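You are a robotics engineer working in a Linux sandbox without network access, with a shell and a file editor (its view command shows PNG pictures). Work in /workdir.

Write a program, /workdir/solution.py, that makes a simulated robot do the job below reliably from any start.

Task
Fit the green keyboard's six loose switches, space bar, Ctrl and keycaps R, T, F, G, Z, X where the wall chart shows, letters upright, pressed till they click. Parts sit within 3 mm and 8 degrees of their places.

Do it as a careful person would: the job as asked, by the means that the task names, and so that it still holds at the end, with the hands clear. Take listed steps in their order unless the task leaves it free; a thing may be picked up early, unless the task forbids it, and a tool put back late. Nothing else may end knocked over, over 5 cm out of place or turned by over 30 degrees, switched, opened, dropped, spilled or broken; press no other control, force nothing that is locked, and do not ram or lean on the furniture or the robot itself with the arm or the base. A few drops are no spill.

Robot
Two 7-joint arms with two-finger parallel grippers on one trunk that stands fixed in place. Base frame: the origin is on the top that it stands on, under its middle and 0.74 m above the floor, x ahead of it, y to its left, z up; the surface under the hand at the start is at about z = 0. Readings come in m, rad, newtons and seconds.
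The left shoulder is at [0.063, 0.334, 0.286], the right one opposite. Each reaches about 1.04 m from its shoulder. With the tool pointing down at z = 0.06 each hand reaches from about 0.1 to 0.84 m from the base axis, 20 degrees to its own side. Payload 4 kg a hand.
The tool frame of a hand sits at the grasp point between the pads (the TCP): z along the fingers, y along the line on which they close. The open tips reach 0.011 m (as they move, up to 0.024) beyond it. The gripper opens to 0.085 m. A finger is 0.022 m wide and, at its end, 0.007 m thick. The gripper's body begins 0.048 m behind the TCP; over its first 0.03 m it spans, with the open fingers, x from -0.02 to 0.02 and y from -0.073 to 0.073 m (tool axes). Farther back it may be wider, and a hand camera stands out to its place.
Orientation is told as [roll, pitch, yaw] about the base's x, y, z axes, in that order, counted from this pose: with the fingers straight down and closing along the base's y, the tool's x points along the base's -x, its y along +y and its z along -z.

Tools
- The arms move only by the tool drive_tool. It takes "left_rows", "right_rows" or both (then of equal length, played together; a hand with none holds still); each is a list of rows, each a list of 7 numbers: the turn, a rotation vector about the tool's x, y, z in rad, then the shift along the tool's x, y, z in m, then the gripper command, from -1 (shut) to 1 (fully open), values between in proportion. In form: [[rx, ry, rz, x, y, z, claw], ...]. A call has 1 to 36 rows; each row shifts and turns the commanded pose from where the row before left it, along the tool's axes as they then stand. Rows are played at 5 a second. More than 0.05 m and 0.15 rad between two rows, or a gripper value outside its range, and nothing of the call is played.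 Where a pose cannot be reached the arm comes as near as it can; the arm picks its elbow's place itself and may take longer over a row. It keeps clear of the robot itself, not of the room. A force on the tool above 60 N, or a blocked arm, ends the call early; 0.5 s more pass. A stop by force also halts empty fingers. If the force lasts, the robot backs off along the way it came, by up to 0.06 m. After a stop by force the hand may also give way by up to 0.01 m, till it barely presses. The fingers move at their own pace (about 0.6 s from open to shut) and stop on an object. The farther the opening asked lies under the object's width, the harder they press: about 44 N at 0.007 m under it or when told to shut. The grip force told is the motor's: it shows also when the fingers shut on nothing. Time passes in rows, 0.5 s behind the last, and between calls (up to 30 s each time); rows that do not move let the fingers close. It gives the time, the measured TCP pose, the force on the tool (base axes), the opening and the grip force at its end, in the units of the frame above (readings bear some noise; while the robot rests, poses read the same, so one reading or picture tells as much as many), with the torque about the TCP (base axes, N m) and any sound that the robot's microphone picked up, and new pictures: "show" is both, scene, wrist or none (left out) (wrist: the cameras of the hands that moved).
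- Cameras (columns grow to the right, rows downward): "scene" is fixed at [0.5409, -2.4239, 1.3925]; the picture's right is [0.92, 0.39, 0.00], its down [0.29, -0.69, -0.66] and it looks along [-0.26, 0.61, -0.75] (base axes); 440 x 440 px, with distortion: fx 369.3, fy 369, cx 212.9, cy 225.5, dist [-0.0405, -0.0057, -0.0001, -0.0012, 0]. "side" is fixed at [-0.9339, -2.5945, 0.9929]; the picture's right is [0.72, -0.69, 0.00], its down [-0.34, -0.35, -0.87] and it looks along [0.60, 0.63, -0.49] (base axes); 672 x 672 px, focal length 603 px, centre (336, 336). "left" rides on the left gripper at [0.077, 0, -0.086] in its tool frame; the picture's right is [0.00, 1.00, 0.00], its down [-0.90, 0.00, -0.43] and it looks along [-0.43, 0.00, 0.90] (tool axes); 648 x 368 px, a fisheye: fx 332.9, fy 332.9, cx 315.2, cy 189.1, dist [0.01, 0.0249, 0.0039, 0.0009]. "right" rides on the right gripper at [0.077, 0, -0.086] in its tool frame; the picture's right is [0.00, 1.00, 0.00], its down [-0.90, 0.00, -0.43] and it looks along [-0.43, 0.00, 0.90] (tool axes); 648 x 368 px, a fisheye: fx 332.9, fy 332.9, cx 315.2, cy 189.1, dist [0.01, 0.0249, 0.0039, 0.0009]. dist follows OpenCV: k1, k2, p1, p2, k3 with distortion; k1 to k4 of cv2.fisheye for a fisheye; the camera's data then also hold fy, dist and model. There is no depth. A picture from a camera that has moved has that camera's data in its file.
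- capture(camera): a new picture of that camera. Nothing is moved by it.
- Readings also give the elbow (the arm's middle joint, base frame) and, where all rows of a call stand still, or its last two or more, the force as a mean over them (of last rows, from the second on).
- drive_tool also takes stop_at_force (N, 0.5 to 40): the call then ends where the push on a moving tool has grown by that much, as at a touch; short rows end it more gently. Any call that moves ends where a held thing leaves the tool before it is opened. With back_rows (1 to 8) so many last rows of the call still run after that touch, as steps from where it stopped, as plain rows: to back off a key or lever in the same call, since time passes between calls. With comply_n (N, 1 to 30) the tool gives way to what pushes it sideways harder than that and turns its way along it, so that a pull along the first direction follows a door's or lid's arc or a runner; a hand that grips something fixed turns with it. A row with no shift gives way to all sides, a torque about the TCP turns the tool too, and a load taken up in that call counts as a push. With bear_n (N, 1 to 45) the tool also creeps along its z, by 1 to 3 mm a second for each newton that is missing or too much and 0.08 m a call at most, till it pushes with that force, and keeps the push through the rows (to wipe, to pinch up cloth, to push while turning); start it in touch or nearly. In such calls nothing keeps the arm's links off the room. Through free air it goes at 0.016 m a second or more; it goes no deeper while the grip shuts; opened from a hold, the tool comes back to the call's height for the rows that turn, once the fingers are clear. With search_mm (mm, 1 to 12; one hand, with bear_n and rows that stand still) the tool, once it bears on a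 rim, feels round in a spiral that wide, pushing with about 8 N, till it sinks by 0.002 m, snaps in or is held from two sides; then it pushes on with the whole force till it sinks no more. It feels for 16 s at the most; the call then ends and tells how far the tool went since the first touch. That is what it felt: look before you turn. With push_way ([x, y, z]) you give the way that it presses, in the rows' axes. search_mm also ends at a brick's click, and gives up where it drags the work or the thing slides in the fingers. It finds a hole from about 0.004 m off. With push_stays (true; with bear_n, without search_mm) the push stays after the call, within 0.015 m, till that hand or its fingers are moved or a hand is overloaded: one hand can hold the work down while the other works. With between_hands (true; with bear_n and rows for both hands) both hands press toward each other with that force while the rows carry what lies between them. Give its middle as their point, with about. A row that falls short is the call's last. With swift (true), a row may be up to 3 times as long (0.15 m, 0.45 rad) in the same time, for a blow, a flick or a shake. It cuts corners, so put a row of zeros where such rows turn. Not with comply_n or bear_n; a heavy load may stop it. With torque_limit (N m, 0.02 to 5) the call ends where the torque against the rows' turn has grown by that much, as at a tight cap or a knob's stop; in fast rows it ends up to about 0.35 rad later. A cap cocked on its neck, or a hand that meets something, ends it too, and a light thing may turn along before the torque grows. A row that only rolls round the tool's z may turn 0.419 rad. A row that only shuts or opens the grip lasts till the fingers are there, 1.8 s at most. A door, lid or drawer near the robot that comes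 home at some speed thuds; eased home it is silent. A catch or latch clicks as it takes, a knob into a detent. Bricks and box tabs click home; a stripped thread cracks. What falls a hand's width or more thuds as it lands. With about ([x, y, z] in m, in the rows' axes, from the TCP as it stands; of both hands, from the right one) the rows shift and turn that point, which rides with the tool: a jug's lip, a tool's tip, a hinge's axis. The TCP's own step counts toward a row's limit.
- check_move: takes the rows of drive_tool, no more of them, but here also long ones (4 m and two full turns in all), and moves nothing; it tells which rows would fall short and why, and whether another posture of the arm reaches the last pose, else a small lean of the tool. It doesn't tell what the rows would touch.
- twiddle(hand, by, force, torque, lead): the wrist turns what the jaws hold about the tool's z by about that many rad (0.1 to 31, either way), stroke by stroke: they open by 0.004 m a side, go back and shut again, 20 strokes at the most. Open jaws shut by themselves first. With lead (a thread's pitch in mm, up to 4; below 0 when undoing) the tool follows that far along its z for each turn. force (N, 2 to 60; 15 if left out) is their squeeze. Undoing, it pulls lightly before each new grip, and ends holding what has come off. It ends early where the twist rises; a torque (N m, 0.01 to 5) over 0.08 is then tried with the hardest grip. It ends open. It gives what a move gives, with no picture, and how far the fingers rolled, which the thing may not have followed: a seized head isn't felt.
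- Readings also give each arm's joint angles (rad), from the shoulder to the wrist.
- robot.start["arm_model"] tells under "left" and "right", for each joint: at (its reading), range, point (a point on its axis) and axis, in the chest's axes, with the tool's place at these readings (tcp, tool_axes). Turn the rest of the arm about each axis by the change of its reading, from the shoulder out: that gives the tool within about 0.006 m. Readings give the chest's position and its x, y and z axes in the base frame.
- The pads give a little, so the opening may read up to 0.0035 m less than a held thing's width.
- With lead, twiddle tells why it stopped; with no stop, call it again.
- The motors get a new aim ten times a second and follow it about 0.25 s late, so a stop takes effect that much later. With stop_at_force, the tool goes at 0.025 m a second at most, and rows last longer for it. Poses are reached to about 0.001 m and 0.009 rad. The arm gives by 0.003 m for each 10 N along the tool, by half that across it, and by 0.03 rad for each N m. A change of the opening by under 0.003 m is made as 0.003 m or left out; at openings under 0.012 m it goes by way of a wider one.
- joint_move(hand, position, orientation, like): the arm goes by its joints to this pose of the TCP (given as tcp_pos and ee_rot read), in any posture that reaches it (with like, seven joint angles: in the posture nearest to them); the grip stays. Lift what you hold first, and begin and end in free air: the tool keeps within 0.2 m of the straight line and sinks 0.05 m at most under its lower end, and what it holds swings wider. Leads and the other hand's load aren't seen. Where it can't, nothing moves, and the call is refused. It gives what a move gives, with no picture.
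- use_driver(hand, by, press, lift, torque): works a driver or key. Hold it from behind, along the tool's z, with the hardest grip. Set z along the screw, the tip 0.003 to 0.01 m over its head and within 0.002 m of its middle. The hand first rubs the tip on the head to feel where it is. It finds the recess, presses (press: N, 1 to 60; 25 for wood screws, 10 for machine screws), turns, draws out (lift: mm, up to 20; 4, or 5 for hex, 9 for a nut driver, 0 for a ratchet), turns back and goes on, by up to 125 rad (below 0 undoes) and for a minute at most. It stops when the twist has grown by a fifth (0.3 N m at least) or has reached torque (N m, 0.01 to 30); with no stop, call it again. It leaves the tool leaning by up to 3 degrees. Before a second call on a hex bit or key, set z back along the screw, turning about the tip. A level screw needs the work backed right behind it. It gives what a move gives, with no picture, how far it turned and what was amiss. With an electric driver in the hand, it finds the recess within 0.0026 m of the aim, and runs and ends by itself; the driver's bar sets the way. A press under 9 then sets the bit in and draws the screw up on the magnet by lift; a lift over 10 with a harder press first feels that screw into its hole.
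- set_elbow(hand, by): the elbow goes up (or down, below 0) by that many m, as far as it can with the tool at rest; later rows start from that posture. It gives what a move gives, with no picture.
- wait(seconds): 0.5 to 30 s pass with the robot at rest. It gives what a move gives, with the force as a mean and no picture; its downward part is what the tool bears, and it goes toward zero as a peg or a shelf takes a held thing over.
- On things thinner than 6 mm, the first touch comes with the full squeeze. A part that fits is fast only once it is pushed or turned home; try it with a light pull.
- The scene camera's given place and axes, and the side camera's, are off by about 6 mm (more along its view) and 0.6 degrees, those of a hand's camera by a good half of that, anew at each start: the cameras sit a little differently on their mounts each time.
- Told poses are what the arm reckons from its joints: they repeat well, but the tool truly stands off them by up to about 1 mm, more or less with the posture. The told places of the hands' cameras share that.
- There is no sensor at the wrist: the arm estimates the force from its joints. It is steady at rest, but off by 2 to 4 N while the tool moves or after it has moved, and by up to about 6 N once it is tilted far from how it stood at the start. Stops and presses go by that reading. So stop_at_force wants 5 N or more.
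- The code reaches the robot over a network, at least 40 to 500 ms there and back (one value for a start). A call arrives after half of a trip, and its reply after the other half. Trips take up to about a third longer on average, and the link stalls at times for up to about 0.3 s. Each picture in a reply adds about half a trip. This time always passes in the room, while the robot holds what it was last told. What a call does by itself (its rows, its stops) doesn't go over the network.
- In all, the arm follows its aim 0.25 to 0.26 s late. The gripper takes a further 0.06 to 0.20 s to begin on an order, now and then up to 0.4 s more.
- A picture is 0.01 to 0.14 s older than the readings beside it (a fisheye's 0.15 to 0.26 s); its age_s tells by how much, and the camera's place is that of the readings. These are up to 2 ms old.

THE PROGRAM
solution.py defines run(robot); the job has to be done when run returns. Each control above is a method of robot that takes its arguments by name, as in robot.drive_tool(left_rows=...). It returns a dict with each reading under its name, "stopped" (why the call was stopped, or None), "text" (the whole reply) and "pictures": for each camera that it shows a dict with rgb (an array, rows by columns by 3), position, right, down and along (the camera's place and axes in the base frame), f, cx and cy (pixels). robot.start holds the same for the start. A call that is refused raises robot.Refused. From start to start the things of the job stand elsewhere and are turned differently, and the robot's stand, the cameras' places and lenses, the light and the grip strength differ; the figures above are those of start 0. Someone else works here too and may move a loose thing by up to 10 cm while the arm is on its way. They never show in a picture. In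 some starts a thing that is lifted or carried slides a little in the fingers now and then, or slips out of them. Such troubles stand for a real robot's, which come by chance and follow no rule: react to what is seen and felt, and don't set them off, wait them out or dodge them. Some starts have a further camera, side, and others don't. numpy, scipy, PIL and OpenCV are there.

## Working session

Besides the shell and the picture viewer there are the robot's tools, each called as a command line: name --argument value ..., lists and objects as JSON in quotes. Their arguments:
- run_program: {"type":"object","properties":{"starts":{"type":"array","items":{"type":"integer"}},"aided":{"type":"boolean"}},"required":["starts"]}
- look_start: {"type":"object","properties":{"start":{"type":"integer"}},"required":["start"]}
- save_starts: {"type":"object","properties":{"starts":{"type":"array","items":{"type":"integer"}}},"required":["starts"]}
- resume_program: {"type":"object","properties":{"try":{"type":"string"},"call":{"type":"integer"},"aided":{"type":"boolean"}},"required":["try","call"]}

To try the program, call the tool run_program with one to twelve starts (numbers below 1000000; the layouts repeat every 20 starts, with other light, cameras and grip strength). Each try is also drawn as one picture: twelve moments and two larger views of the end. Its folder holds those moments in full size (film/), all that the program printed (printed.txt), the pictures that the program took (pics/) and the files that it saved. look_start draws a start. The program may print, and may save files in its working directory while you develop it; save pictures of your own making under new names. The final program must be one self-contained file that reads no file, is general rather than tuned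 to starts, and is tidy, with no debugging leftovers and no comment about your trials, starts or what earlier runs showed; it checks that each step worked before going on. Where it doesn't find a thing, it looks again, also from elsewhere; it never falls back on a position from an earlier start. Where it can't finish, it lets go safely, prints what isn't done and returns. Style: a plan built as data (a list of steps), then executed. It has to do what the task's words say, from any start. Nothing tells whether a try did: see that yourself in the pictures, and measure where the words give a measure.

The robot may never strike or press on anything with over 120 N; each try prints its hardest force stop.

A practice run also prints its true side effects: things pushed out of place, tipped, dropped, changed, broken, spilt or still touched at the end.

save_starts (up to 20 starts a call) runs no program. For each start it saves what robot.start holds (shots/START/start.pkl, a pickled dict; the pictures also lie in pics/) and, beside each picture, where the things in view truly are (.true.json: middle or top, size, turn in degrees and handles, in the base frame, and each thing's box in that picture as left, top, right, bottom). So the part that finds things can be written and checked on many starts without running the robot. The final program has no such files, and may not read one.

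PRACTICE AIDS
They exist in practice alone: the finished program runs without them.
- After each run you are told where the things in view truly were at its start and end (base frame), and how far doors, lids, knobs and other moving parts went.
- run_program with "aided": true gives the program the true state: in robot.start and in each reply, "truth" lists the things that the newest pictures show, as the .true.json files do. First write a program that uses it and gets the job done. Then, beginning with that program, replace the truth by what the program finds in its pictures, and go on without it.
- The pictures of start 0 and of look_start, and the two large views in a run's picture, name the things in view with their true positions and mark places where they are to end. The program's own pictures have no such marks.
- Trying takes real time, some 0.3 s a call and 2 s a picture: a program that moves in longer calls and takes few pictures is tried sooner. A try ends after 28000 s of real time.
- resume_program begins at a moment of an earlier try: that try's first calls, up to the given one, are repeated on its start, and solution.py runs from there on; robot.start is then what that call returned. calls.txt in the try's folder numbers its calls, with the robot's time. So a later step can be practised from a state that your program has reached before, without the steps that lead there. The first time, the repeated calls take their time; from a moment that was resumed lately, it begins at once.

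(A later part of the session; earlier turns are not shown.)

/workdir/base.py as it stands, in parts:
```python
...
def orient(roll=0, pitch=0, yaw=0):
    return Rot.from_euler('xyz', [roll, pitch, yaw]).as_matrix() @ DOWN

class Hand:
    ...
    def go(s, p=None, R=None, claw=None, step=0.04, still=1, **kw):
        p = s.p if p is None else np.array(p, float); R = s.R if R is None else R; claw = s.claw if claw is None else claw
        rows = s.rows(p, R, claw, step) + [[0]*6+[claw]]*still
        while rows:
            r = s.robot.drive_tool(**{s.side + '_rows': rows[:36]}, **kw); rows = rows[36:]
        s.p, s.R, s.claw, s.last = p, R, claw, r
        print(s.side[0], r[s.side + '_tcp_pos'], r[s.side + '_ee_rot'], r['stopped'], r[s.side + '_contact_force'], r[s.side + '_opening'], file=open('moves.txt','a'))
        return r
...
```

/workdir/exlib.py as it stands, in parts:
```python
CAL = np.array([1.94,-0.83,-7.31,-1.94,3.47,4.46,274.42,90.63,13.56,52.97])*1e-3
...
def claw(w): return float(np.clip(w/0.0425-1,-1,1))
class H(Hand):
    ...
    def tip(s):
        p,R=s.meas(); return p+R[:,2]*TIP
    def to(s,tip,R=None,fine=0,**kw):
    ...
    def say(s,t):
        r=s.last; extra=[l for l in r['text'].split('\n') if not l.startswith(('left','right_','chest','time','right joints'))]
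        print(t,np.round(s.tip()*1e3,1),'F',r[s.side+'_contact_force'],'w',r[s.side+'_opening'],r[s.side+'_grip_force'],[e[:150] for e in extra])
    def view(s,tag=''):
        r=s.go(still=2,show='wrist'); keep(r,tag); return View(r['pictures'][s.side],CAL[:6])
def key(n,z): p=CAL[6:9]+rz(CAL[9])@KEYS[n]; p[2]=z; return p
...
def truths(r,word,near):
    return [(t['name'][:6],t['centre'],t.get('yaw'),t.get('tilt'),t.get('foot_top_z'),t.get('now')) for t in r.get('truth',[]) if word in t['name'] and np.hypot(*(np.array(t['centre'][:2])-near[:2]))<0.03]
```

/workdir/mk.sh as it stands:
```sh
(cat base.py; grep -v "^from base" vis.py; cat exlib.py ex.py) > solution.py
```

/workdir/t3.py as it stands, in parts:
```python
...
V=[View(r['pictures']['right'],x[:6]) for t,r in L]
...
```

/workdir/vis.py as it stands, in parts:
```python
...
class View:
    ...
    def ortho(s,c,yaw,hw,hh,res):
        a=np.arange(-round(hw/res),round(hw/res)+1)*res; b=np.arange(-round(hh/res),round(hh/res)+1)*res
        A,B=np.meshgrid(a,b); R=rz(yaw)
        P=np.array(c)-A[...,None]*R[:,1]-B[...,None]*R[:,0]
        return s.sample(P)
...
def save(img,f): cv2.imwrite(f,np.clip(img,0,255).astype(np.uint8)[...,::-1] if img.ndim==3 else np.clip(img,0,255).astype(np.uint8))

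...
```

run_program --starts '[0]'

```text
start 0: the program ran to its end; ended at 104 s after 55 calls; force stops 0; side effects: none; picture: runs/008_start0/film.png
truly, at the start (base frame, m): red key switch middle [0.388, 0.069, 0.01], turned -118.0 degrees; red key switch middle [0.392, 0.035, 0.01], turned -96.0 degrees; red key switch middle [0.398, 0.003, 0.01], turned -85.0 degrees; red key switch middle [0.42, 0.073, 0.01], turned -69.0 degrees; brown key switch middle [0.424, 0.042, 0.01], turned -72.0 degrees; brown key switch middle [0.429, 0.006, 0.01], turned -74.0 degrees; letter keycap middle [0.384, 0.22, 0.009], turned -73.0 degrees; letter keycap middle [0.38, 0.184, 0.009], turned -99.0 degrees; letter keycap middle [0.379, 0.151, 0.009], turned -78.0 degrees; letter keycap middle [0.419, 0.217, 0.009], turned -93.0 degrees; letter keycap middle [0.417, 0.182, 0.009], turned -77.0 degrees; letter keycap middle [0.413, 0.146, 0.009], turned -84.0 degrees; space bar middle [0.442, -0.115, 0.005], turned -39.0 degrees; control keycap middle [0.331, -0.145, 0.005], turned 2.0 degrees; kettle lid middle [0.611, 0.404, 0.215], turned to -0.0 degrees (shut 0.0, open 82.0); kettle middle [0.61, 0.376, 0.114], turned -90.0 degrees
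truly, at the end (base frame, m): red key switch middle [0.388, 0.069, 0.01], turned -118.0 degrees; red key switch middle [0.392, 0.035, 0.01], turned -96.0 degrees; red key switch middle [0.398, 0.003, 0.01], turned -85.0 degrees; red key switch middle [0.42, 0.073, 0.01], turned -69.0 degrees; brown key switch middle [0.424, 0.042, 0.01], turned -72.0 degrees; brown key switch middle [0.429, 0.006, 0.01], turned -74.0 degrees; letter keycap middle [0.384, 0.22, 0.009], turned -73.0 degrees; letter keycap middle [0.38, 0.184, 0.009], turned -99.0 degrees; letter keycap middle [0.379, 0.151, 0.009], turned -78.0 degrees; letter keycap middle [0.419, 0.217, 0.009], turned -93.0 degrees; letter keycap middle [0.417, 0.182, 0.009], turned -77.0 degrees; letter keycap middle [0.413, 0.146, 0.009], turned -84.0 degrees; space bar middle [0.442, -0.115, 0.005], turned -39.0 degrees; control keycap middle [0.331, -0.145, 0.005], turned 2.0 degrees; home key socket middle [0.32, -0.05, 0.007], slid to -0.0 (shut 0.0, open 0.0); switch stem middle [0.398, 0.003, 0.017], slid to -0.0 (shut 0.0, open 0.003)
truly, parts that move: kettle lid turns from 0 (shut) to 82 (open) degrees: -0 at the start, -0 to -0 on the way, -0 at the end; page up key socket slides from 0 (shut) to 0 (open) mm: -0 at the start, -0 to -0 on the way, -0 at the end; page down key socket slides from 0 (shut) to 0 (open) mm: -0 at the start, -0 to -0 on the way, -0 at the end; end key socket slides from 0 (shut) to 0 (open) mm: -0 at the start, -0 to -0 on the way, -0 at the end; home key socket slides from 0 (shut) to 0 (open) mm: -0 at the start, -0 to -0 on the way, -0 at the end; switch stem slides from 0 (shut) to 3 (open) mm: -0 at the start, -0 to -0 on the way, -0 at the end
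20 [ -0.1 -20.2  19.5] [-0.7, -1.0, 0.1] True
22 [ -0.6 -22.4  19. ] [1.3, -1.3, 1.7] True
23 [  0.6 -23.1  18.1] [1.4, -1.2, -0.4] True
24 [  0.1 -24.2  13.7] [0.7, -1.6, 1.1] True
25 [ -0.6 -25.3  13.7] [0.7, -1.1, 1.0] True
26 [ -0.2 -25.7  13.4] [0.4, -1.5, 1.8] True
27 [ -0.1 -26.2  13.5] [0.6, -1.4, 1.2] True
28 [  0.  -27.9  13.6] [0.5, -0.7, 0.9] True
30 [  0.4 -30.1   1.9] [0.8, -1.0, 1.0] False
32 [  0.4 -32.3   2.5] [-0.2, -1.2, 1.4] False
34 [  0.4 -33.7   1.8] [0.6, -0.8, 1.0] False
```

```bash
cd /workdir; cat > t4.py <<'EOF'
from t3 import *
L2=pickle.load(open('runs/008_start0/log.pkl','rb'))
ims=[]
for t,r in L2:
    v=View(r['pictures']['left']); c=np.array(r['right_tcp_pos'])+[0.01,0,0]
    im=v.ortho(c,0,0.03,0.03,0.0001).copy()*2.0
    for k in range(-30,31,5):
        for j in range(-30,31,5): cv2.circle(im,(300+k*10,300+j*10),1,(0,255,255),-1)
    ims.append(im)
# trays at wall height
t=[]
for i,c,a in ((12,(0.408,0.038),11),(15,(0.399,0.184),-6)):
    im=V[i].ortho([*c,0.02],np.radians(a),0.0666,0.05,0.0001666*1.2).copy()*(2 if i==12 else 1)
    t.append(im)
a=np.hstack(ims); b=np.hstack(t); W=max(a.shape[1],b.shape[1])
save(np.vstack([np.pad(z,((0,0),(0,W-z.shape[1]),(0,0))) for z in (a,b)]),'v/a.png')
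EOF
python3 t4.py
```

```text
(no output)
```

View /workdir/v/a.png

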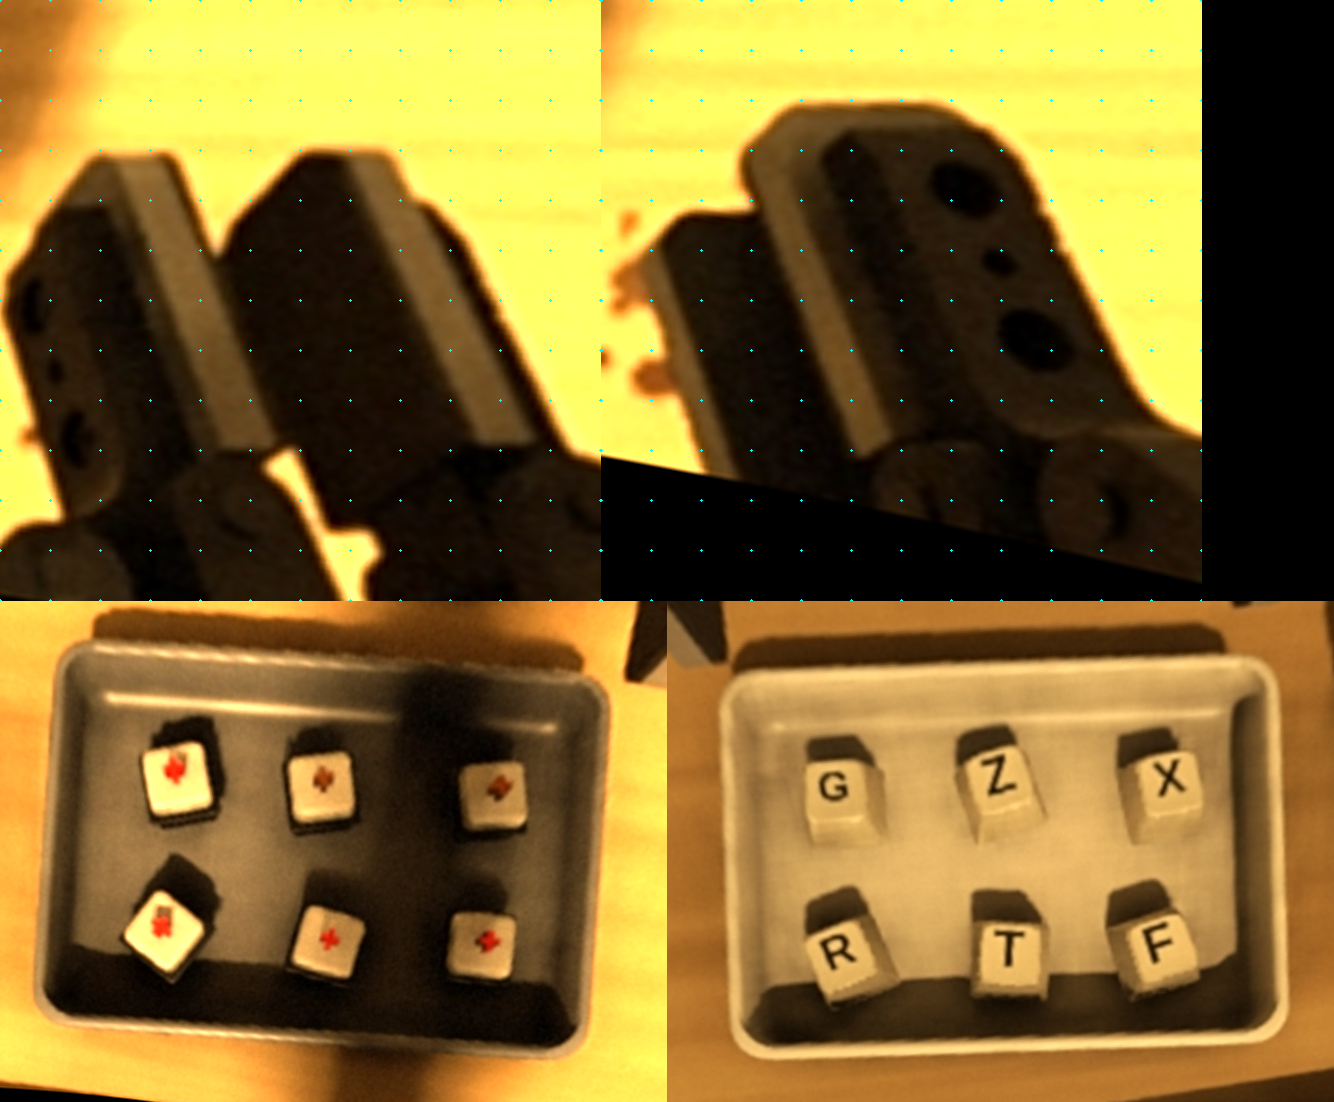

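```bash
cd /workdir
cat > ex.py <<'EOF'
def run(robot):
    L = Hand(robot, 'left'); h = H(robot, 'right')
    L.go([0.33, 0.45, 0.33], orient())
    ky=CAL[9]
    c=np.array([0.3793,0.1843,0.014]); yaw=np.radians(-9)
    h.to([0.4,0.15,0.1],orient(0,0,yaw),claw=-1)
    def probe(name,p,z0,z1,force=5):
        h.to([p[0],p[1],z0],fine=1)
        h.to([p[0],p[1],z1],step=0.001,stop_at_force=force,still=0); h.say(name); z=h.tip()[2]
        h.to([p[0],p[1],z0]); return z
    probe('wall',[0.438,0.18],0.03,0.01)
    probe('floor',[0.398,0.166],0.03,0.0) if 0 else 0
    top=probe('T',c,0.03,0.005)
    h.go(claw=claw(0.018),still=3)
    for d in (0.003,0.002,0.0015,0.001):
        h.to([c[0],c[1],top-d],fine=2,step=0.01); h.say('depth %g'%d)
        h.go(claw=claw(0.010),still=4); h.say('  shut')
        h.to([c[0],c[1],0.04],step=0.01); h.say('  up'); h.view('held'); print(truths(h.last,'letter',c))
        h.to([c[0],c[1],top-d+0.0003],step=0.005); h.go(claw=claw(0.018),still=3)
    h.to([c[0],c[1],top-0.003],fine=2,step=0.01); h.go(claw=claw(0.010),still=4); h.say('  shut')
    h.to([c[0],c[1],0.06],step=0.01)
    p=key('T',0.045); h.to(p,orient(0,0,ky)); h.view('above')
    p[2]=0.036; h.to(p,fine=3,step=0.01); h.say(' above %s'%np.round(p*1e3,1))
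    for z in (0.033,0.032,0.031,0.030,0.029,0.028,0.027,0.026,0.025,0.024,0.023,0.022):
        p[2]=z; h.to(p,step=0.001,still=2); h.say('  z %g'%z)
        if 'snap' in h.last['text']: break
    h.view('down'); h.go(claw=claw(0.018),still=3); h.say('  open')
    p[2]=0.05; h.to(p,step=0.005); h.view('after'); print(truths(h.last,'letter',p))
EOF
sh mk.sh; sed -i 's/\[e\[:150\] for e in extra\]/[e[:60] for e in extra]/' exlib.py; sh mk.sh
```

```text
(no output)
```

run_program --starts '[0]' --aided true

```text
start 0: the program ran to its end; ended at 100 s after 70 calls; force stops 0; side effects: none; picture: runs/009_start0/film.png
truly, at the start (base frame, m): red key switch middle [0.388, 0.069, 0.01], turned -118.0 degrees; red key switch middle [0.392, 0.035, 0.01], turned -96.0 degrees; red key switch middle [0.398, 0.003, 0.01], turned -85.0 degrees; red key switch middle [0.42, 0.073, 0.01], turned -69.0 degrees; brown key switch middle [0.424, 0.042, 0.01], turned -72.0 degrees; brown key switch middle [0.429, 0.006, 0.01], turned -74.0 degrees; letter keycap middle [0.384, 0.22, 0.009], turned -73.0 degrees; letter keycap middle [0.38, 0.184, 0.009], turned -99.0 degrees; letter keycap middle [0.379, 0.151, 0.009], turned -78.0 degrees; letter keycap middle [0.419, 0.217, 0.009], turned -93.0 degrees; letter keycap middle [0.417, 0.182, 0.009], turned -77.0 degrees; letter keycap middle [0.413, 0.146, 0.009], turned -84.0 degrees; space bar middle [0.442, -0.115, 0.005], turned -39.0 degrees; control keycap middle [0.331, -0.145, 0.005], turned 2.0 degrees; kettle lid middle [0.611, 0.404, 0.215], turned to -0.0 degrees (shut 0.0, open 82.0); kettle middle [0.61, 0.376, 0.114], turned -90.0 degrees
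truly, at the end (base frame, m): red key switch middle [0.388, 0.069, 0.01], turned -118.0 degrees; red key switch middle [0.392, 0.035, 0.01], turned -96.0 degrees; red key switch middle [0.398, 0.003, 0.01], turned -85.0 degrees; red key switch middle [0.42, 0.073, 0.01], turned -69.0 degrees; brown key switch middle [0.424, 0.042, 0.01], turned -72.0 degrees; brown key switch middle [0.429, 0.006, 0.01], turned -74.0 degrees; letter keycap middle [0.386, 0.227, 0.009], turned -74.0 degrees; letter keycap middle [0.381, 0.183, 0.012], turned 21.0 degrees; letter keycap middle [0.378, 0.156, 0.009], turned -82.0 degrees; letter keycap middle [0.42, 0.224, 0.009], turned -94.0 degrees; letter keycap middle [0.418, 0.189, 0.009], turned -78.0 degrees; letter keycap middle [0.414, 0.153, 0.009], turned -85.0 degrees; space bar middle [0.442, -0.115, 0.005], turned -39.0 degrees; control keycap middle [0.331, -0.145, 0.005], turned 2.0 degrees; switch stem middle [0.292, 0.129, 0.021], slid to -0.0 (shut 0.0, open 0.003); switch stem middle [0.273, 0.123, 0.021], slid to -0.0 (shut 0.0, open 0.003)
truly, parts that move: kettle lid turns from 0 (shut) to 82 (open) degrees: -0 at the start, -0 to -0 on the way, -0 at the end; switch stem slides from 0 (shut) to 3 (open) mm: -0 at the start, -0 to -0 on the way, -0 at the end
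wall [438.3 180.2  17.2] F [0.9, -0.9, 2.8] w 0.0 34.3 ['stopped in row 16 (right hand): the force on the tool change']
T [379.1 184.2  12.7] F [1.0, -0.8, 2.7] w 0.0 33.7 ['stopped in row 20 (right hand): the force on the tool change']
depth 0.003 [379.4 184.2   9.3] F [-0.6, -1.2, 0.3] w 0.018 0.1 []
  shut [379.5 184.2   9.4] F [-0.4, -1.2, 0.3] w 0.0161 29.3 []
  up [379.5 185.3  39.9] F [0.4, -1.5, -0.4] w 0.0161 29.4 []
[('letter', [0.381, 0.184, 0.039], -99.0, 0, [0.034, 0.044], None)]
depth 0.002 [379.4 185.3  11. ] F [0.5, -1.8, -0.3] w 0.018 0.1 []
  shut [379.9 184.8  11.1] F [0.6, -1.9, 0.9] w 0.0161 28.8 []
  up [379.  184.8  40.7] F [0.0, -2.0, -0.3] w 0.0161 28.6 []
[('letter', [0.38, 0.184, 0.039], -99.0, 0, [0.034, 0.043], None)]
depth 0.0015 [379.8 184.1  11.6] F [0.4, -1.3, -0.5] w 0.018 0.0 []
  shut [379.4 184.7  11. ] F [0.1, -1.4, -0.5] w 0.0161 29.2 []
  up [379.5 184.8  39.9] F [0.5, -0.6, -0.6] w 0.0161 28.3 []
[('letter', [0.381, 0.184, 0.038], -99.0, 1, [0.033, 0.043], None)]
depth 0.001 [379.3 184.6  12.1] F [0.2, -0.7, 2.9] w 0.018 0.5 []
  shut [379.6 185.2  13. ] F [0.6, -0.9, 4.9] w 0.0097 0.2 []
  up [379.2 184.6  39. ] F [0.5, -0.5, 0.1] w 0.0097 0.0 []
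[('letter', [0.38, 0.183, 0.009], -99.0, 0, [0.004, 0.014], None)]
  shut [378.7 183.5   8. ] F [0.3, -0.8, 0.3] w 0.0097 0.0 []
 above [291.4 129.7  36. ] [290.5 130.   35.8] F [0.5, -1.5, -0.7] w 0.0097 0.1 []
  z 0.033 [290.5 130.2  33.4] F [0.7, -0.6, -0.4] w 0.0097 0.1 []
  z 0.032 [290.7 130.3  32.2] F [0.2, -1.4, 0.7] w 0.0097 0.1 []
  z 0.031 [290.6 130.1  31.1] F [-0.6, -0.9, 1.5] w 0.0097 0.1 []
  z 0.03 [290.8 130.1  30.5] F [0.6, -1.7, 0.8] w 0.0097 0.2 []
  z 0.029 [290.7 130.3  29.4] F [0.9, -0.9, 1.1] w 0.0097 0.1 []
  z 0.028 [290.6 130.2  28.4] F [1.1, -0.8, 0.9] w 0.0097 0.0 []
  z 0.027 [290.6 130.   27.3] F [0.4, -0.9, 0.9] w 0.0097 0.0 []
  z 0.026 [290.7 130.2  26.4] F [0.7, -0.7, 1.2] w 0.0097 0.1 []
  z 0.025 [290.9 130.1  25.2] F [0.6, -1.0, 1.2] w 0.0097 0.0 []
  z 0.024 [290.8 130.2  24.2] F [1.0, -0.3, 1.3] w 0.0097 0.0 []
  z 0.023 [290.9 130.1  23.3] F [0.5, -0.1, 1.0] w 0.0097 0.0 []
  z 0.022 [290.8 130.2  22.1] F [0.0, -0.6, 1.0] w 0.0097 0.0 []
  open [290.8 130.2  22. ] F [-0.3, -0.4, 1.1] w 0.0185 0.1 []
[]
```

```bash
cd /workdir
cat > ex.py <<'EOF'
def run(robot):
    L = Hand(robot, 'left'); h = H(robot, 'right')
    L.go([0.33, 0.45, 0.33], orient())
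    ky=CAL[9]
    c=np.array([0.3795,0.1843,0.014]); yaw=np.radians(-9); top=0.0127
    h.to([0.4,0.15,0.1],orient(0,0,yaw),claw=claw(0.021)); h.to([c[0],c[1],0.03])
    h.to([c[0],c[1],top-0.0015],fine=2,step=0.01); h.go(claw=claw(0.012),still=4); h.say('  shut')
    h.to([c[0],c[1],0.06],step=0.01)
    p=key('T',0.045); h.to(p,orient(0,0,ky)); h.view('above')
    p[2]=0.038; h.to(p,fine=3,step=0.01); h.say(' above %s'%np.round(p*1e3,1))
    for z in np.arange(0.035,0.02,-0.001):
        p[2]=z; h.to(p,step=0.001,still=2); h.say('  z %g'%z)
        if 'snap' in h.last['text'] or h.last['right_contact_force'][2]>14: break
    h.view('down'); h.go(claw=claw(0.020),still=3); h.say('  open')
    p[2]=0.05; h.to(p,step=0.005); h.view('after'); print(truths(h.last,'letter',p))
    c=np.array([0.391,0.0351,0.0145]); yaw=np.radians(-6)
    h.to([c[0],c[1],0.05],orient(0,0,yaw),claw=claw(0.019))
    h.to([c[0],c[1],0.0115],fine=2,step=0.01); h.go(claw=claw(0.009),still=4); h.say('  shut')
    h.to([c[0],c[1],0.04],step=0.01)
    p=key('Back',0.04); h.to(p,orient(0,0,ky)); h.view('above')
    p[2]=0.024; h.to(p,fine=2,step=0.01)
    out=[]
    for dx,dy in [(d,0) for d in np.arange(-1.2,1.3,0.3)]+[(0,d) for d in np.arange(-1.2,1.3,0.3)]:
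        q=p+[dx*1e-3,dy*1e-3,0]; h.to(q,still=0); q[2]=0.0205; h.to(q,step=0.001,still=1)
        e=(h.tip()-p)*1e3; out.append('%.1f %.1f: %.1f %.1f z%.1f'%(dx,dy,e[0],e[1],e[2]+24))
        q[2]=0.024; h.to(q,still=0)
    print(' | '.join(out)); h.view('end')
EOF
sh mk.sh
```

```text
(no output)
```

run_program --starts '[0]' --aided true

```text
start 0: the program ran to its end; ended at 116 s after 97 calls; force stops 0; side effects: key switch is still touched; picture: runs/010_start0/film.png
truly, at the start (base frame, m): red key switch middle [0.388, 0.069, 0.01], turned -118.0 degrees; red key switch middle [0.392, 0.035, 0.01], turned -96.0 degrees; red key switch middle [0.398, 0.003, 0.01], turned -85.0 degrees; red key switch middle [0.42, 0.073, 0.01], turned -69.0 degrees; brown key switch middle [0.424, 0.042, 0.01], turned -72.0 degrees; brown key switch middle [0.429, 0.006, 0.01], turned -74.0 degrees; letter keycap middle [0.384, 0.22, 0.009], turned -73.0 degrees; letter keycap middle [0.38, 0.184, 0.009], turned -99.0 degrees; letter keycap middle [0.379, 0.151, 0.009], turned -78.0 degrees; letter keycap middle [0.419, 0.217, 0.009], turned -93.0 degrees; letter keycap middle [0.417, 0.182, 0.009], turned -77.0 degrees; letter keycap middle [0.413, 0.146, 0.009], turned -84.0 degrees; space bar middle [0.442, -0.115, 0.005], turned -39.0 degrees; control keycap middle [0.331, -0.145, 0.005], turned 2.0 degrees; kettle lid middle [0.611, 0.404, 0.215], turned to -0.0 degrees (shut 0.0, open 82.0); kettle middle [0.61, 0.376, 0.114], turned -90.0 degrees
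truly, at the end (base frame, m): red key switch middle [0.388, 0.069, 0.01], turned -118.0 degrees; red key switch middle [0.32, -0.02, 0.02], turned -87.0 degrees; red key switch middle [0.398, 0.003, 0.01], turned -85.0 degrees; red key switch middle [0.42, 0.073, 0.01], turned -69.0 degrees; brown key switch middle [0.424, 0.042, 0.01], turned -72.0 degrees; brown key switch middle [0.429, 0.006, 0.01], turned -74.0 degrees; letter keycap middle [0.384, 0.22, 0.009], turned -73.0 degrees; letter keycap middle [0.38, 0.184, 0.009], turned -99.0 degrees; letter keycap middle [0.379, 0.151, 0.009], turned -78.0 degrees; letter keycap middle [0.419, 0.217, 0.009], turned -93.0 degrees; letter keycap middle [0.417, 0.182, 0.009], turned -77.0 degrees; letter keycap middle [0.413, 0.146, 0.009], turned -84.0 degrees; space bar middle [0.442, -0.115, 0.005], turned -39.0 degrees; control keycap middle [0.331, -0.145, 0.005], turned 2.0 degrees; switch stem middle [0.32, -0.02, 0.027], slid to -0.0 (shut 0.0, open 0.003); back key socket middle [0.319, -0.022, 0.007], slid to -0.0 (shut 0.0, open 0.0)
truly, parts that move: kettle lid turns from 0 (shut) to 82 (open) degrees: -0 at the start, -0 to -0 on the way, -0 at the end; switch stem slides from 0 (shut) to 3 (open) mm: -0 at the start, -0 to -0 on the way, -0 at the end; minus key socket slides from 0 (shut) to 0 (open) mm: -0 at the start, -0 to -0 on the way, -0 at the end; back key socket slides from 0 (shut) to 0 (open) mm: -0 at the start, -0 to -0 on the way, -0 at the end; backslash key socket slides from 0 (shut) to 0 (open) mm: -0 at the start, -0 to -0 on the way, -0 at the end
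  shut [379.9 184.9  12.8] F [0.2, -1.8, 3.6] w 0.0117 0.5 []
 above [291.4 129.7  38. ] [290.8 129.4  37.3] F [0.7, -0.7, 0.4] w 0.0117 0.0 []
  z 0.035 [290.8 130.   34.7] F [0.5, -0.8, 1.2] w 0.0117 0.1 []
  z 0.034 [290.8 130.   33.9] F [-0.2, -0.4, 0.8] w 0.0117 0.2 []
  z 0.033 [290.7 130.1  32.8] F [0.2, -0.7, 0.9] w 0.0117 0.1 []
  z 0.032 [290.9 130.1  31.8] F [0.1, -0.8, 0.4] w 0.0117 0.0 []
  z 0.031 [290.7 130.1  30.7] F [0.4, -0.1, 0.4] w 0.0117 0.1 []
  z 0.03 [290.9 130.   29.9] F [0.3, -0.7, -0.1] w 0.0117 0.0 []
  z 0.029 [290.8 130.2  29. ] F [0.8, -1.8, 0.2] w 0.0117 0.0 []
  z 0.028 [290.9 130.   27.8] F [0.9, -2.3, 0.7] w 0.0117 0.1 []
  z 0.027 [290.9 130.1  26.8] F [0.9, -1.2, 1.4] w 0.0117 0.0 []
  z 0.026 [290.7 130.1  25.5] F [1.0, -1.3, 1.2] w 0.0117 0.0 []
  z 0.025 [290.7 130.1  24.7] F [1.0, -1.6, 1.6] w 0.0117 0.0 []
  z 0.024 [290.6 129.8  23.5] F [0.8, -2.0, 1.5] w 0.0117 0.1 []
  z 0.023 [290.5 130.   22.5] F [1.0, -0.9, 1.4] w 0.0117 0.1 []
  z 0.022 [290.6 129.8  21.7] F [0.7, -0.7, 2.1] w 0.0117 0.0 []
  z 0.021 [290.7 130.   20.4] F [0.3, -1.1, 1.6] w 0.0117 0.1 []
  z 0.02 [290.5 129.8  19.4] F [0.0, -0.9, 1.5] w 0.0117 0.0 []
  open [290.5 129.5  19.4] F [0.3, -2.2, 1.2] w 0.0196 0.1 []
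[]
  shut [391.1  35.2  11.6] F [0.4, -2.3, 0.4] w 0.0128 16.5 []
-1.2 0.0: -1.5 0.6 z21.6 | -0.9 0.0: -1.1 0.3 z20.3 | -0.6 0.0: -1.1 0.4 z21.7 | -0.3 0.0: -0.7 0.8 z21.5 | 0.0 0.0: 0.2 0.5 z21.3 | 0.3 0.0: -0.0 0.4 z21.7 | 0.6 0.0: 0.4 0.6 z21.6 | 0.9 0.0: 0.3 0.7 z21.6 | 1.2 0.0: 1.4 1.0 z21.7 | 0.0 -1.2: 0.3 -0.8 z21.5 | 0.0 -0.9: 0.1 -0.6 z21.5 | 0.0 -0.6: -0.1 0.1 z21.6 | 0.0 -0.3: 0.2 0.2 z21.5 | 0.0 0.0: 0.2 0.6 z21.7 | 0.0 0.3: -0.1 1.0 z21.5 | 0.0 0.6: -0.1 1.1 z21.5 | 0.0 0.9: -0.0 1.2 z21.5 | 0.0 1.2: -0.0 1.3 z21.5
```

```bash
cd /workdir; cat > ex.py <<'EOF'
def run(robot):
    L = Hand(robot, 'left'); h = H(robot, 'right')
    L.go([0.33, 0.45, 0.33], orient())
    ky=CAL[9]
    c=np.array([0.3795,0.1843,0.014]); yaw=np.radians(-9); top=0.0127
    h.to([0.4,0.15,0.1],orient(0,0,yaw),claw=claw(0.0205)); h.to([c[0],c[1],0.03])
    h.to([c[0],c[1],top-0.003],fine=2,step=0.01); h.say('at'); h.go(claw=claw(0.0172),still=0); h.go(claw=claw(0.014),still=2); h.say('  shut')
    h.to([c[0],c[1],0.06],step=0.01)
    p=key('T',0.045); h.to(p,orient(0,0,ky)); h.view('above')
    p[2]=0.038; h.to(p,fine=3,step=0.01); h.say(' above %s'%np.round(p*1e3,1))
    for z in np.arange(0.033,0.018,-0.001):
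        p[2]=z; h.to(p,step=0.001,still=2); h.say('  z %g'%z)
        if 'snap' in h.last['text'] or h.last['right_contact_force'][2]>14: break
    h.view('down'); h.go(claw=claw(0.020),still=3); h.say('  open')
    p[2]=0.05; h.to(p,step=0.005); h.view('after'); print(truths(h.last,'letter',p))
    c=np.array([0.391,0.0351,0.0145]); yaw=np.radians(-6)
    h.to([c[0],c[1],0.05],orient(0,0,yaw),claw=claw(0.019))
    h.to([c[0],c[1],0.0115],fine=2,step=0.01); h.go(claw=claw(0.009),still=4); h.say('  shut')
    h.to([c[0],c[1],0.04],step=0.01)
    p=key('Back',0.04); h.to(p,orient(0,0,ky)); h.view('above')
    p[2]=0.024; h.to(p,fine=2,step=0.01)
    for dx,dy in [(0,0),(0.5,0.5),(-1,0.8),(0.5,-1),(-1.5,-1),(0,0)]:
        q=p+[dx*1e-3,dy*1e-3,0]; h.to(q,still=0); q[2]=0.022; h.to(q,step=0.001,still=1)
        t=h.last['time']
        r=h.last=robot.drive_tool(right_rows=[[0]*6+[h.claw]]*3,bear_n=8,search_mm=2)
        print(dx,dy,np.round((h.tip()-p)*1e3+[0,0,24],1),round(r['time']-t,1),r['right_opening'],r['right_contact_force'],[l[:260] for l in r['text'].split('\n') if not l.startswith(('left','right_','chest','time','right joints'))])
        h.p=np.array(r['right_tcp_pos']); h.corr=np.zeros(3); h.go(h.p+[0,0,0.005],still=1); h.view('x')
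        h.p=np.array(h.last['right_tcp_pos'])
EOF
sh mk.sh
```

```text
(no output)
```

run_program --starts '[0]' --aided true

```text
start 0: the program ran to its end; ended at 190 s after 75 calls; force stops 0; side effects: key switch is still touched; picture: runs/011_start0/film.png
truly, at the start (base frame, m): red key switch middle [0.388, 0.069, 0.01], turned -118.0 degrees; red key switch middle [0.392, 0.035, 0.01], turned -96.0 degrees; red key switch middle [0.398, 0.003, 0.01], turned -85.0 degrees; red key switch middle [0.42, 0.073, 0.01], turned -69.0 degrees; brown key switch middle [0.424, 0.042, 0.01], turned -72.0 degrees; brown key switch middle [0.429, 0.006, 0.01], turned -74.0 degrees; letter keycap middle [0.384, 0.22, 0.009], turned -73.0 degrees; letter keycap middle [0.38, 0.184, 0.009], turned -99.0 degrees; letter keycap middle [0.379, 0.151, 0.009], turned -78.0 degrees; letter keycap middle [0.419, 0.217, 0.009], turned -93.0 degrees; letter keycap middle [0.417, 0.182, 0.009], turned -77.0 degrees; letter keycap middle [0.413, 0.146, 0.009], turned -84.0 degrees; space bar middle [0.442, -0.115, 0.005], turned -39.0 degrees; control keycap middle [0.331, -0.145, 0.005], turned 2.0 degrees; kettle lid middle [0.611, 0.404, 0.215], turned to -0.0 degrees (shut 0.0, open 82.0); kettle middle [0.61, 0.376, 0.114], turned -90.0 degrees
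truly, at the end (base frame, m): red key switch middle [0.388, 0.069, 0.01], turned -118.0 degrees; red key switch middle [0.322, -0.021, 0.021], turned -87.0 degrees; red key switch middle [0.398, 0.003, 0.01], turned -85.0 degrees; red key switch middle [0.42, 0.073, 0.01], turned -69.0 degrees; brown key switch middle [0.424, 0.042, 0.01], turned -72.0 degrees; brown key switch middle [0.429, 0.006, 0.01], turned -74.0 degrees; letter keycap middle [0.384, 0.22, 0.009], turned -73.0 degrees; letter keycap middle [0.293, 0.125, 0.029], turned -88.0 degrees; letter keycap middle [0.379, 0.151, 0.009], turned -78.0 degrees; letter keycap middle [0.419, 0.217, 0.009], turned -93.0 degrees; letter keycap middle [0.417, 0.182, 0.009], turned -77.0 degrees; letter keycap middle [0.413, 0.146, 0.009], turned -84.0 degrees; space bar middle [0.442, -0.115, 0.005], turned -39.0 degrees; control keycap middle [0.331, -0.145, 0.005], turned 2.0 degrees; switch stem middle [0.322, -0.021, 0.028], slid to -0.0 (shut 0.0, open 0.003); back key socket middle [0.319, -0.027, 0.007], slid to -0.0 (shut 0.0, open 0.0)
truly, parts that move: kettle lid turns from 0 (shut) to 82 (open) degrees: -0 at the start, -0 to -0 on the way, -0 at the end; switch stem slides from 0 (shut) to 3 (open) mm: -0 at the start, -0 to -0 on the way, -0 at the end; minus key socket slides from 0 (shut) to 0 (open) mm: -0 at the start, -0 to -0 on the way, -0 at the end; back key socket slides from 0 (shut) to 0 (open) mm: -0 at the start, -0 to 0.3 on the way, -0 at the end; backslash key socket slides from 0 (shut) to 0 (open) mm: -0 at the start, -0 to -0 on the way, -0 at the end
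at [378.7 184.8   9.1] F [1.7, -1.3, 0.2] w 0.0209 0.0 []
  shut [378.7 184.8   9.3] F [1.6, -1.2, 0.4] w 0.0161 17.0 []
 above [291.4 129.7  38. ] [291.1 129.7  38.2] F [0.7, -1.1, -0.8] w 0.0161 16.4 []
  z 0.033 [291.3 130.5  33.2] F [0.4, -2.0, 0.7] w 0.0161 17.1 []
  z 0.032 [291.4 130.3  32.1] F [1.3, -2.8, 1.1] w 0.0161 16.4 []
  z 0.031 [291.7 129.4  31.1] F [-0.4, -0.7, 1.3] w 0.0161 16.9 []
  z 0.03 [291.4 129.4  30.2] F [0.0, -0.9, 1.2] w 0.0161 16.6 []
  z 0.029 [291.5 129.5  29.4] F [0.3, -1.6, 1.0] w 0.0161 17.1 []
  z 0.028 [291.6 129.4  28.2] F [0.6, -2.4, 1.8] w 0.0161 16.5 []
  z 0.027 [291.4 129.6  27.4] F [1.0, -1.7, 1.5] w 0.0161 16.6 []
  z 0.026 [291.5 129.6  26.5] F [0.3, -1.2, 2.1] w 0.0161 16.8 []
  z 0.025 [291.5 129.7  26.4] F [0.3, -1.3, 3.6] w 0.0161 16.3 []
  z 0.024 [291.5 129.8  26.4] F [-0.1, -1.8, 5.3] w 0.0161 17.1 []
  z 0.023 [291.5 130.   26.3] F [-0.3, -2.5, 7.4] w 0.0161 17.1 []
  z 0.022 [291.7 130.2  26.3] F [-0.6, -3.0, 9.5] w 0.0161 16.7 []
  z 0.021 [291.7 130.3  26.2] F [-0.9, -3.7, 11.3] w 0.0161 17.5 []
  z 0.02 [291.7 130.4  26.2] F [-1.0, -4.6, 13.2] w 0.0161 16.6 []
  z 0.019 [291.7 130.5  26.1] F [-1.5, -5.1, 15.0] w 0.0161 16.7 []
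  open [291.4 130.2  26.4] F [0.1, -1.0, 0.9] w 0.0205 0.0 []
[('letter', [0.293, 0.129, 0.029], -88.0, 0, [0.024, 0.034], None)]
  shut [390.9  35.2  11.7] F [0.5, -0.1, 0.7] w 0.0132 21.2 []
0 0 [-0.6  0.7 16.9] 17.1 0.0128 [5.8, -1.3, 10.0] ['the right tool went since the first touch: [-0.0014, 0.0007, -0.0048]']
0.5 0.5 [-2.4 -1.  16.8] 17.1 0.0128 [2.3, 4.2, 6.9] ['the right tool went since the first touch: [-0.0026, -0.0013, -0.0047]']
-1 0.8 [-3.3 -1.5 17. ] 16.9 0.0128 [-0.5, 1.0, 5.6] ['the right tool went since the first touch: [-0.0026, -0.0008, -0.0048]']
0.5 -1 [ 0.1 -2.1 21.2] 16.9 0.0128 [-0.4, -8.0, 10.4] ['the right tool went since the first touch: [-0.0002, 0.0009, -0.0006]']
-1.5 -1 [-4.9 -3.8 16.5] 17.2 0.0128 [2.5, 2.9, 8.8] ['the right tool went since the first touch: [-0.0039, -0.0026, -0.0048]']
0 0 [ 1.5  0.3 21.3] 17.2 0.0128 [-2.3, -3.8, 6.8] ['the right tool went since the first touch: [0.0012, 0.0021, -0.0002]']
```

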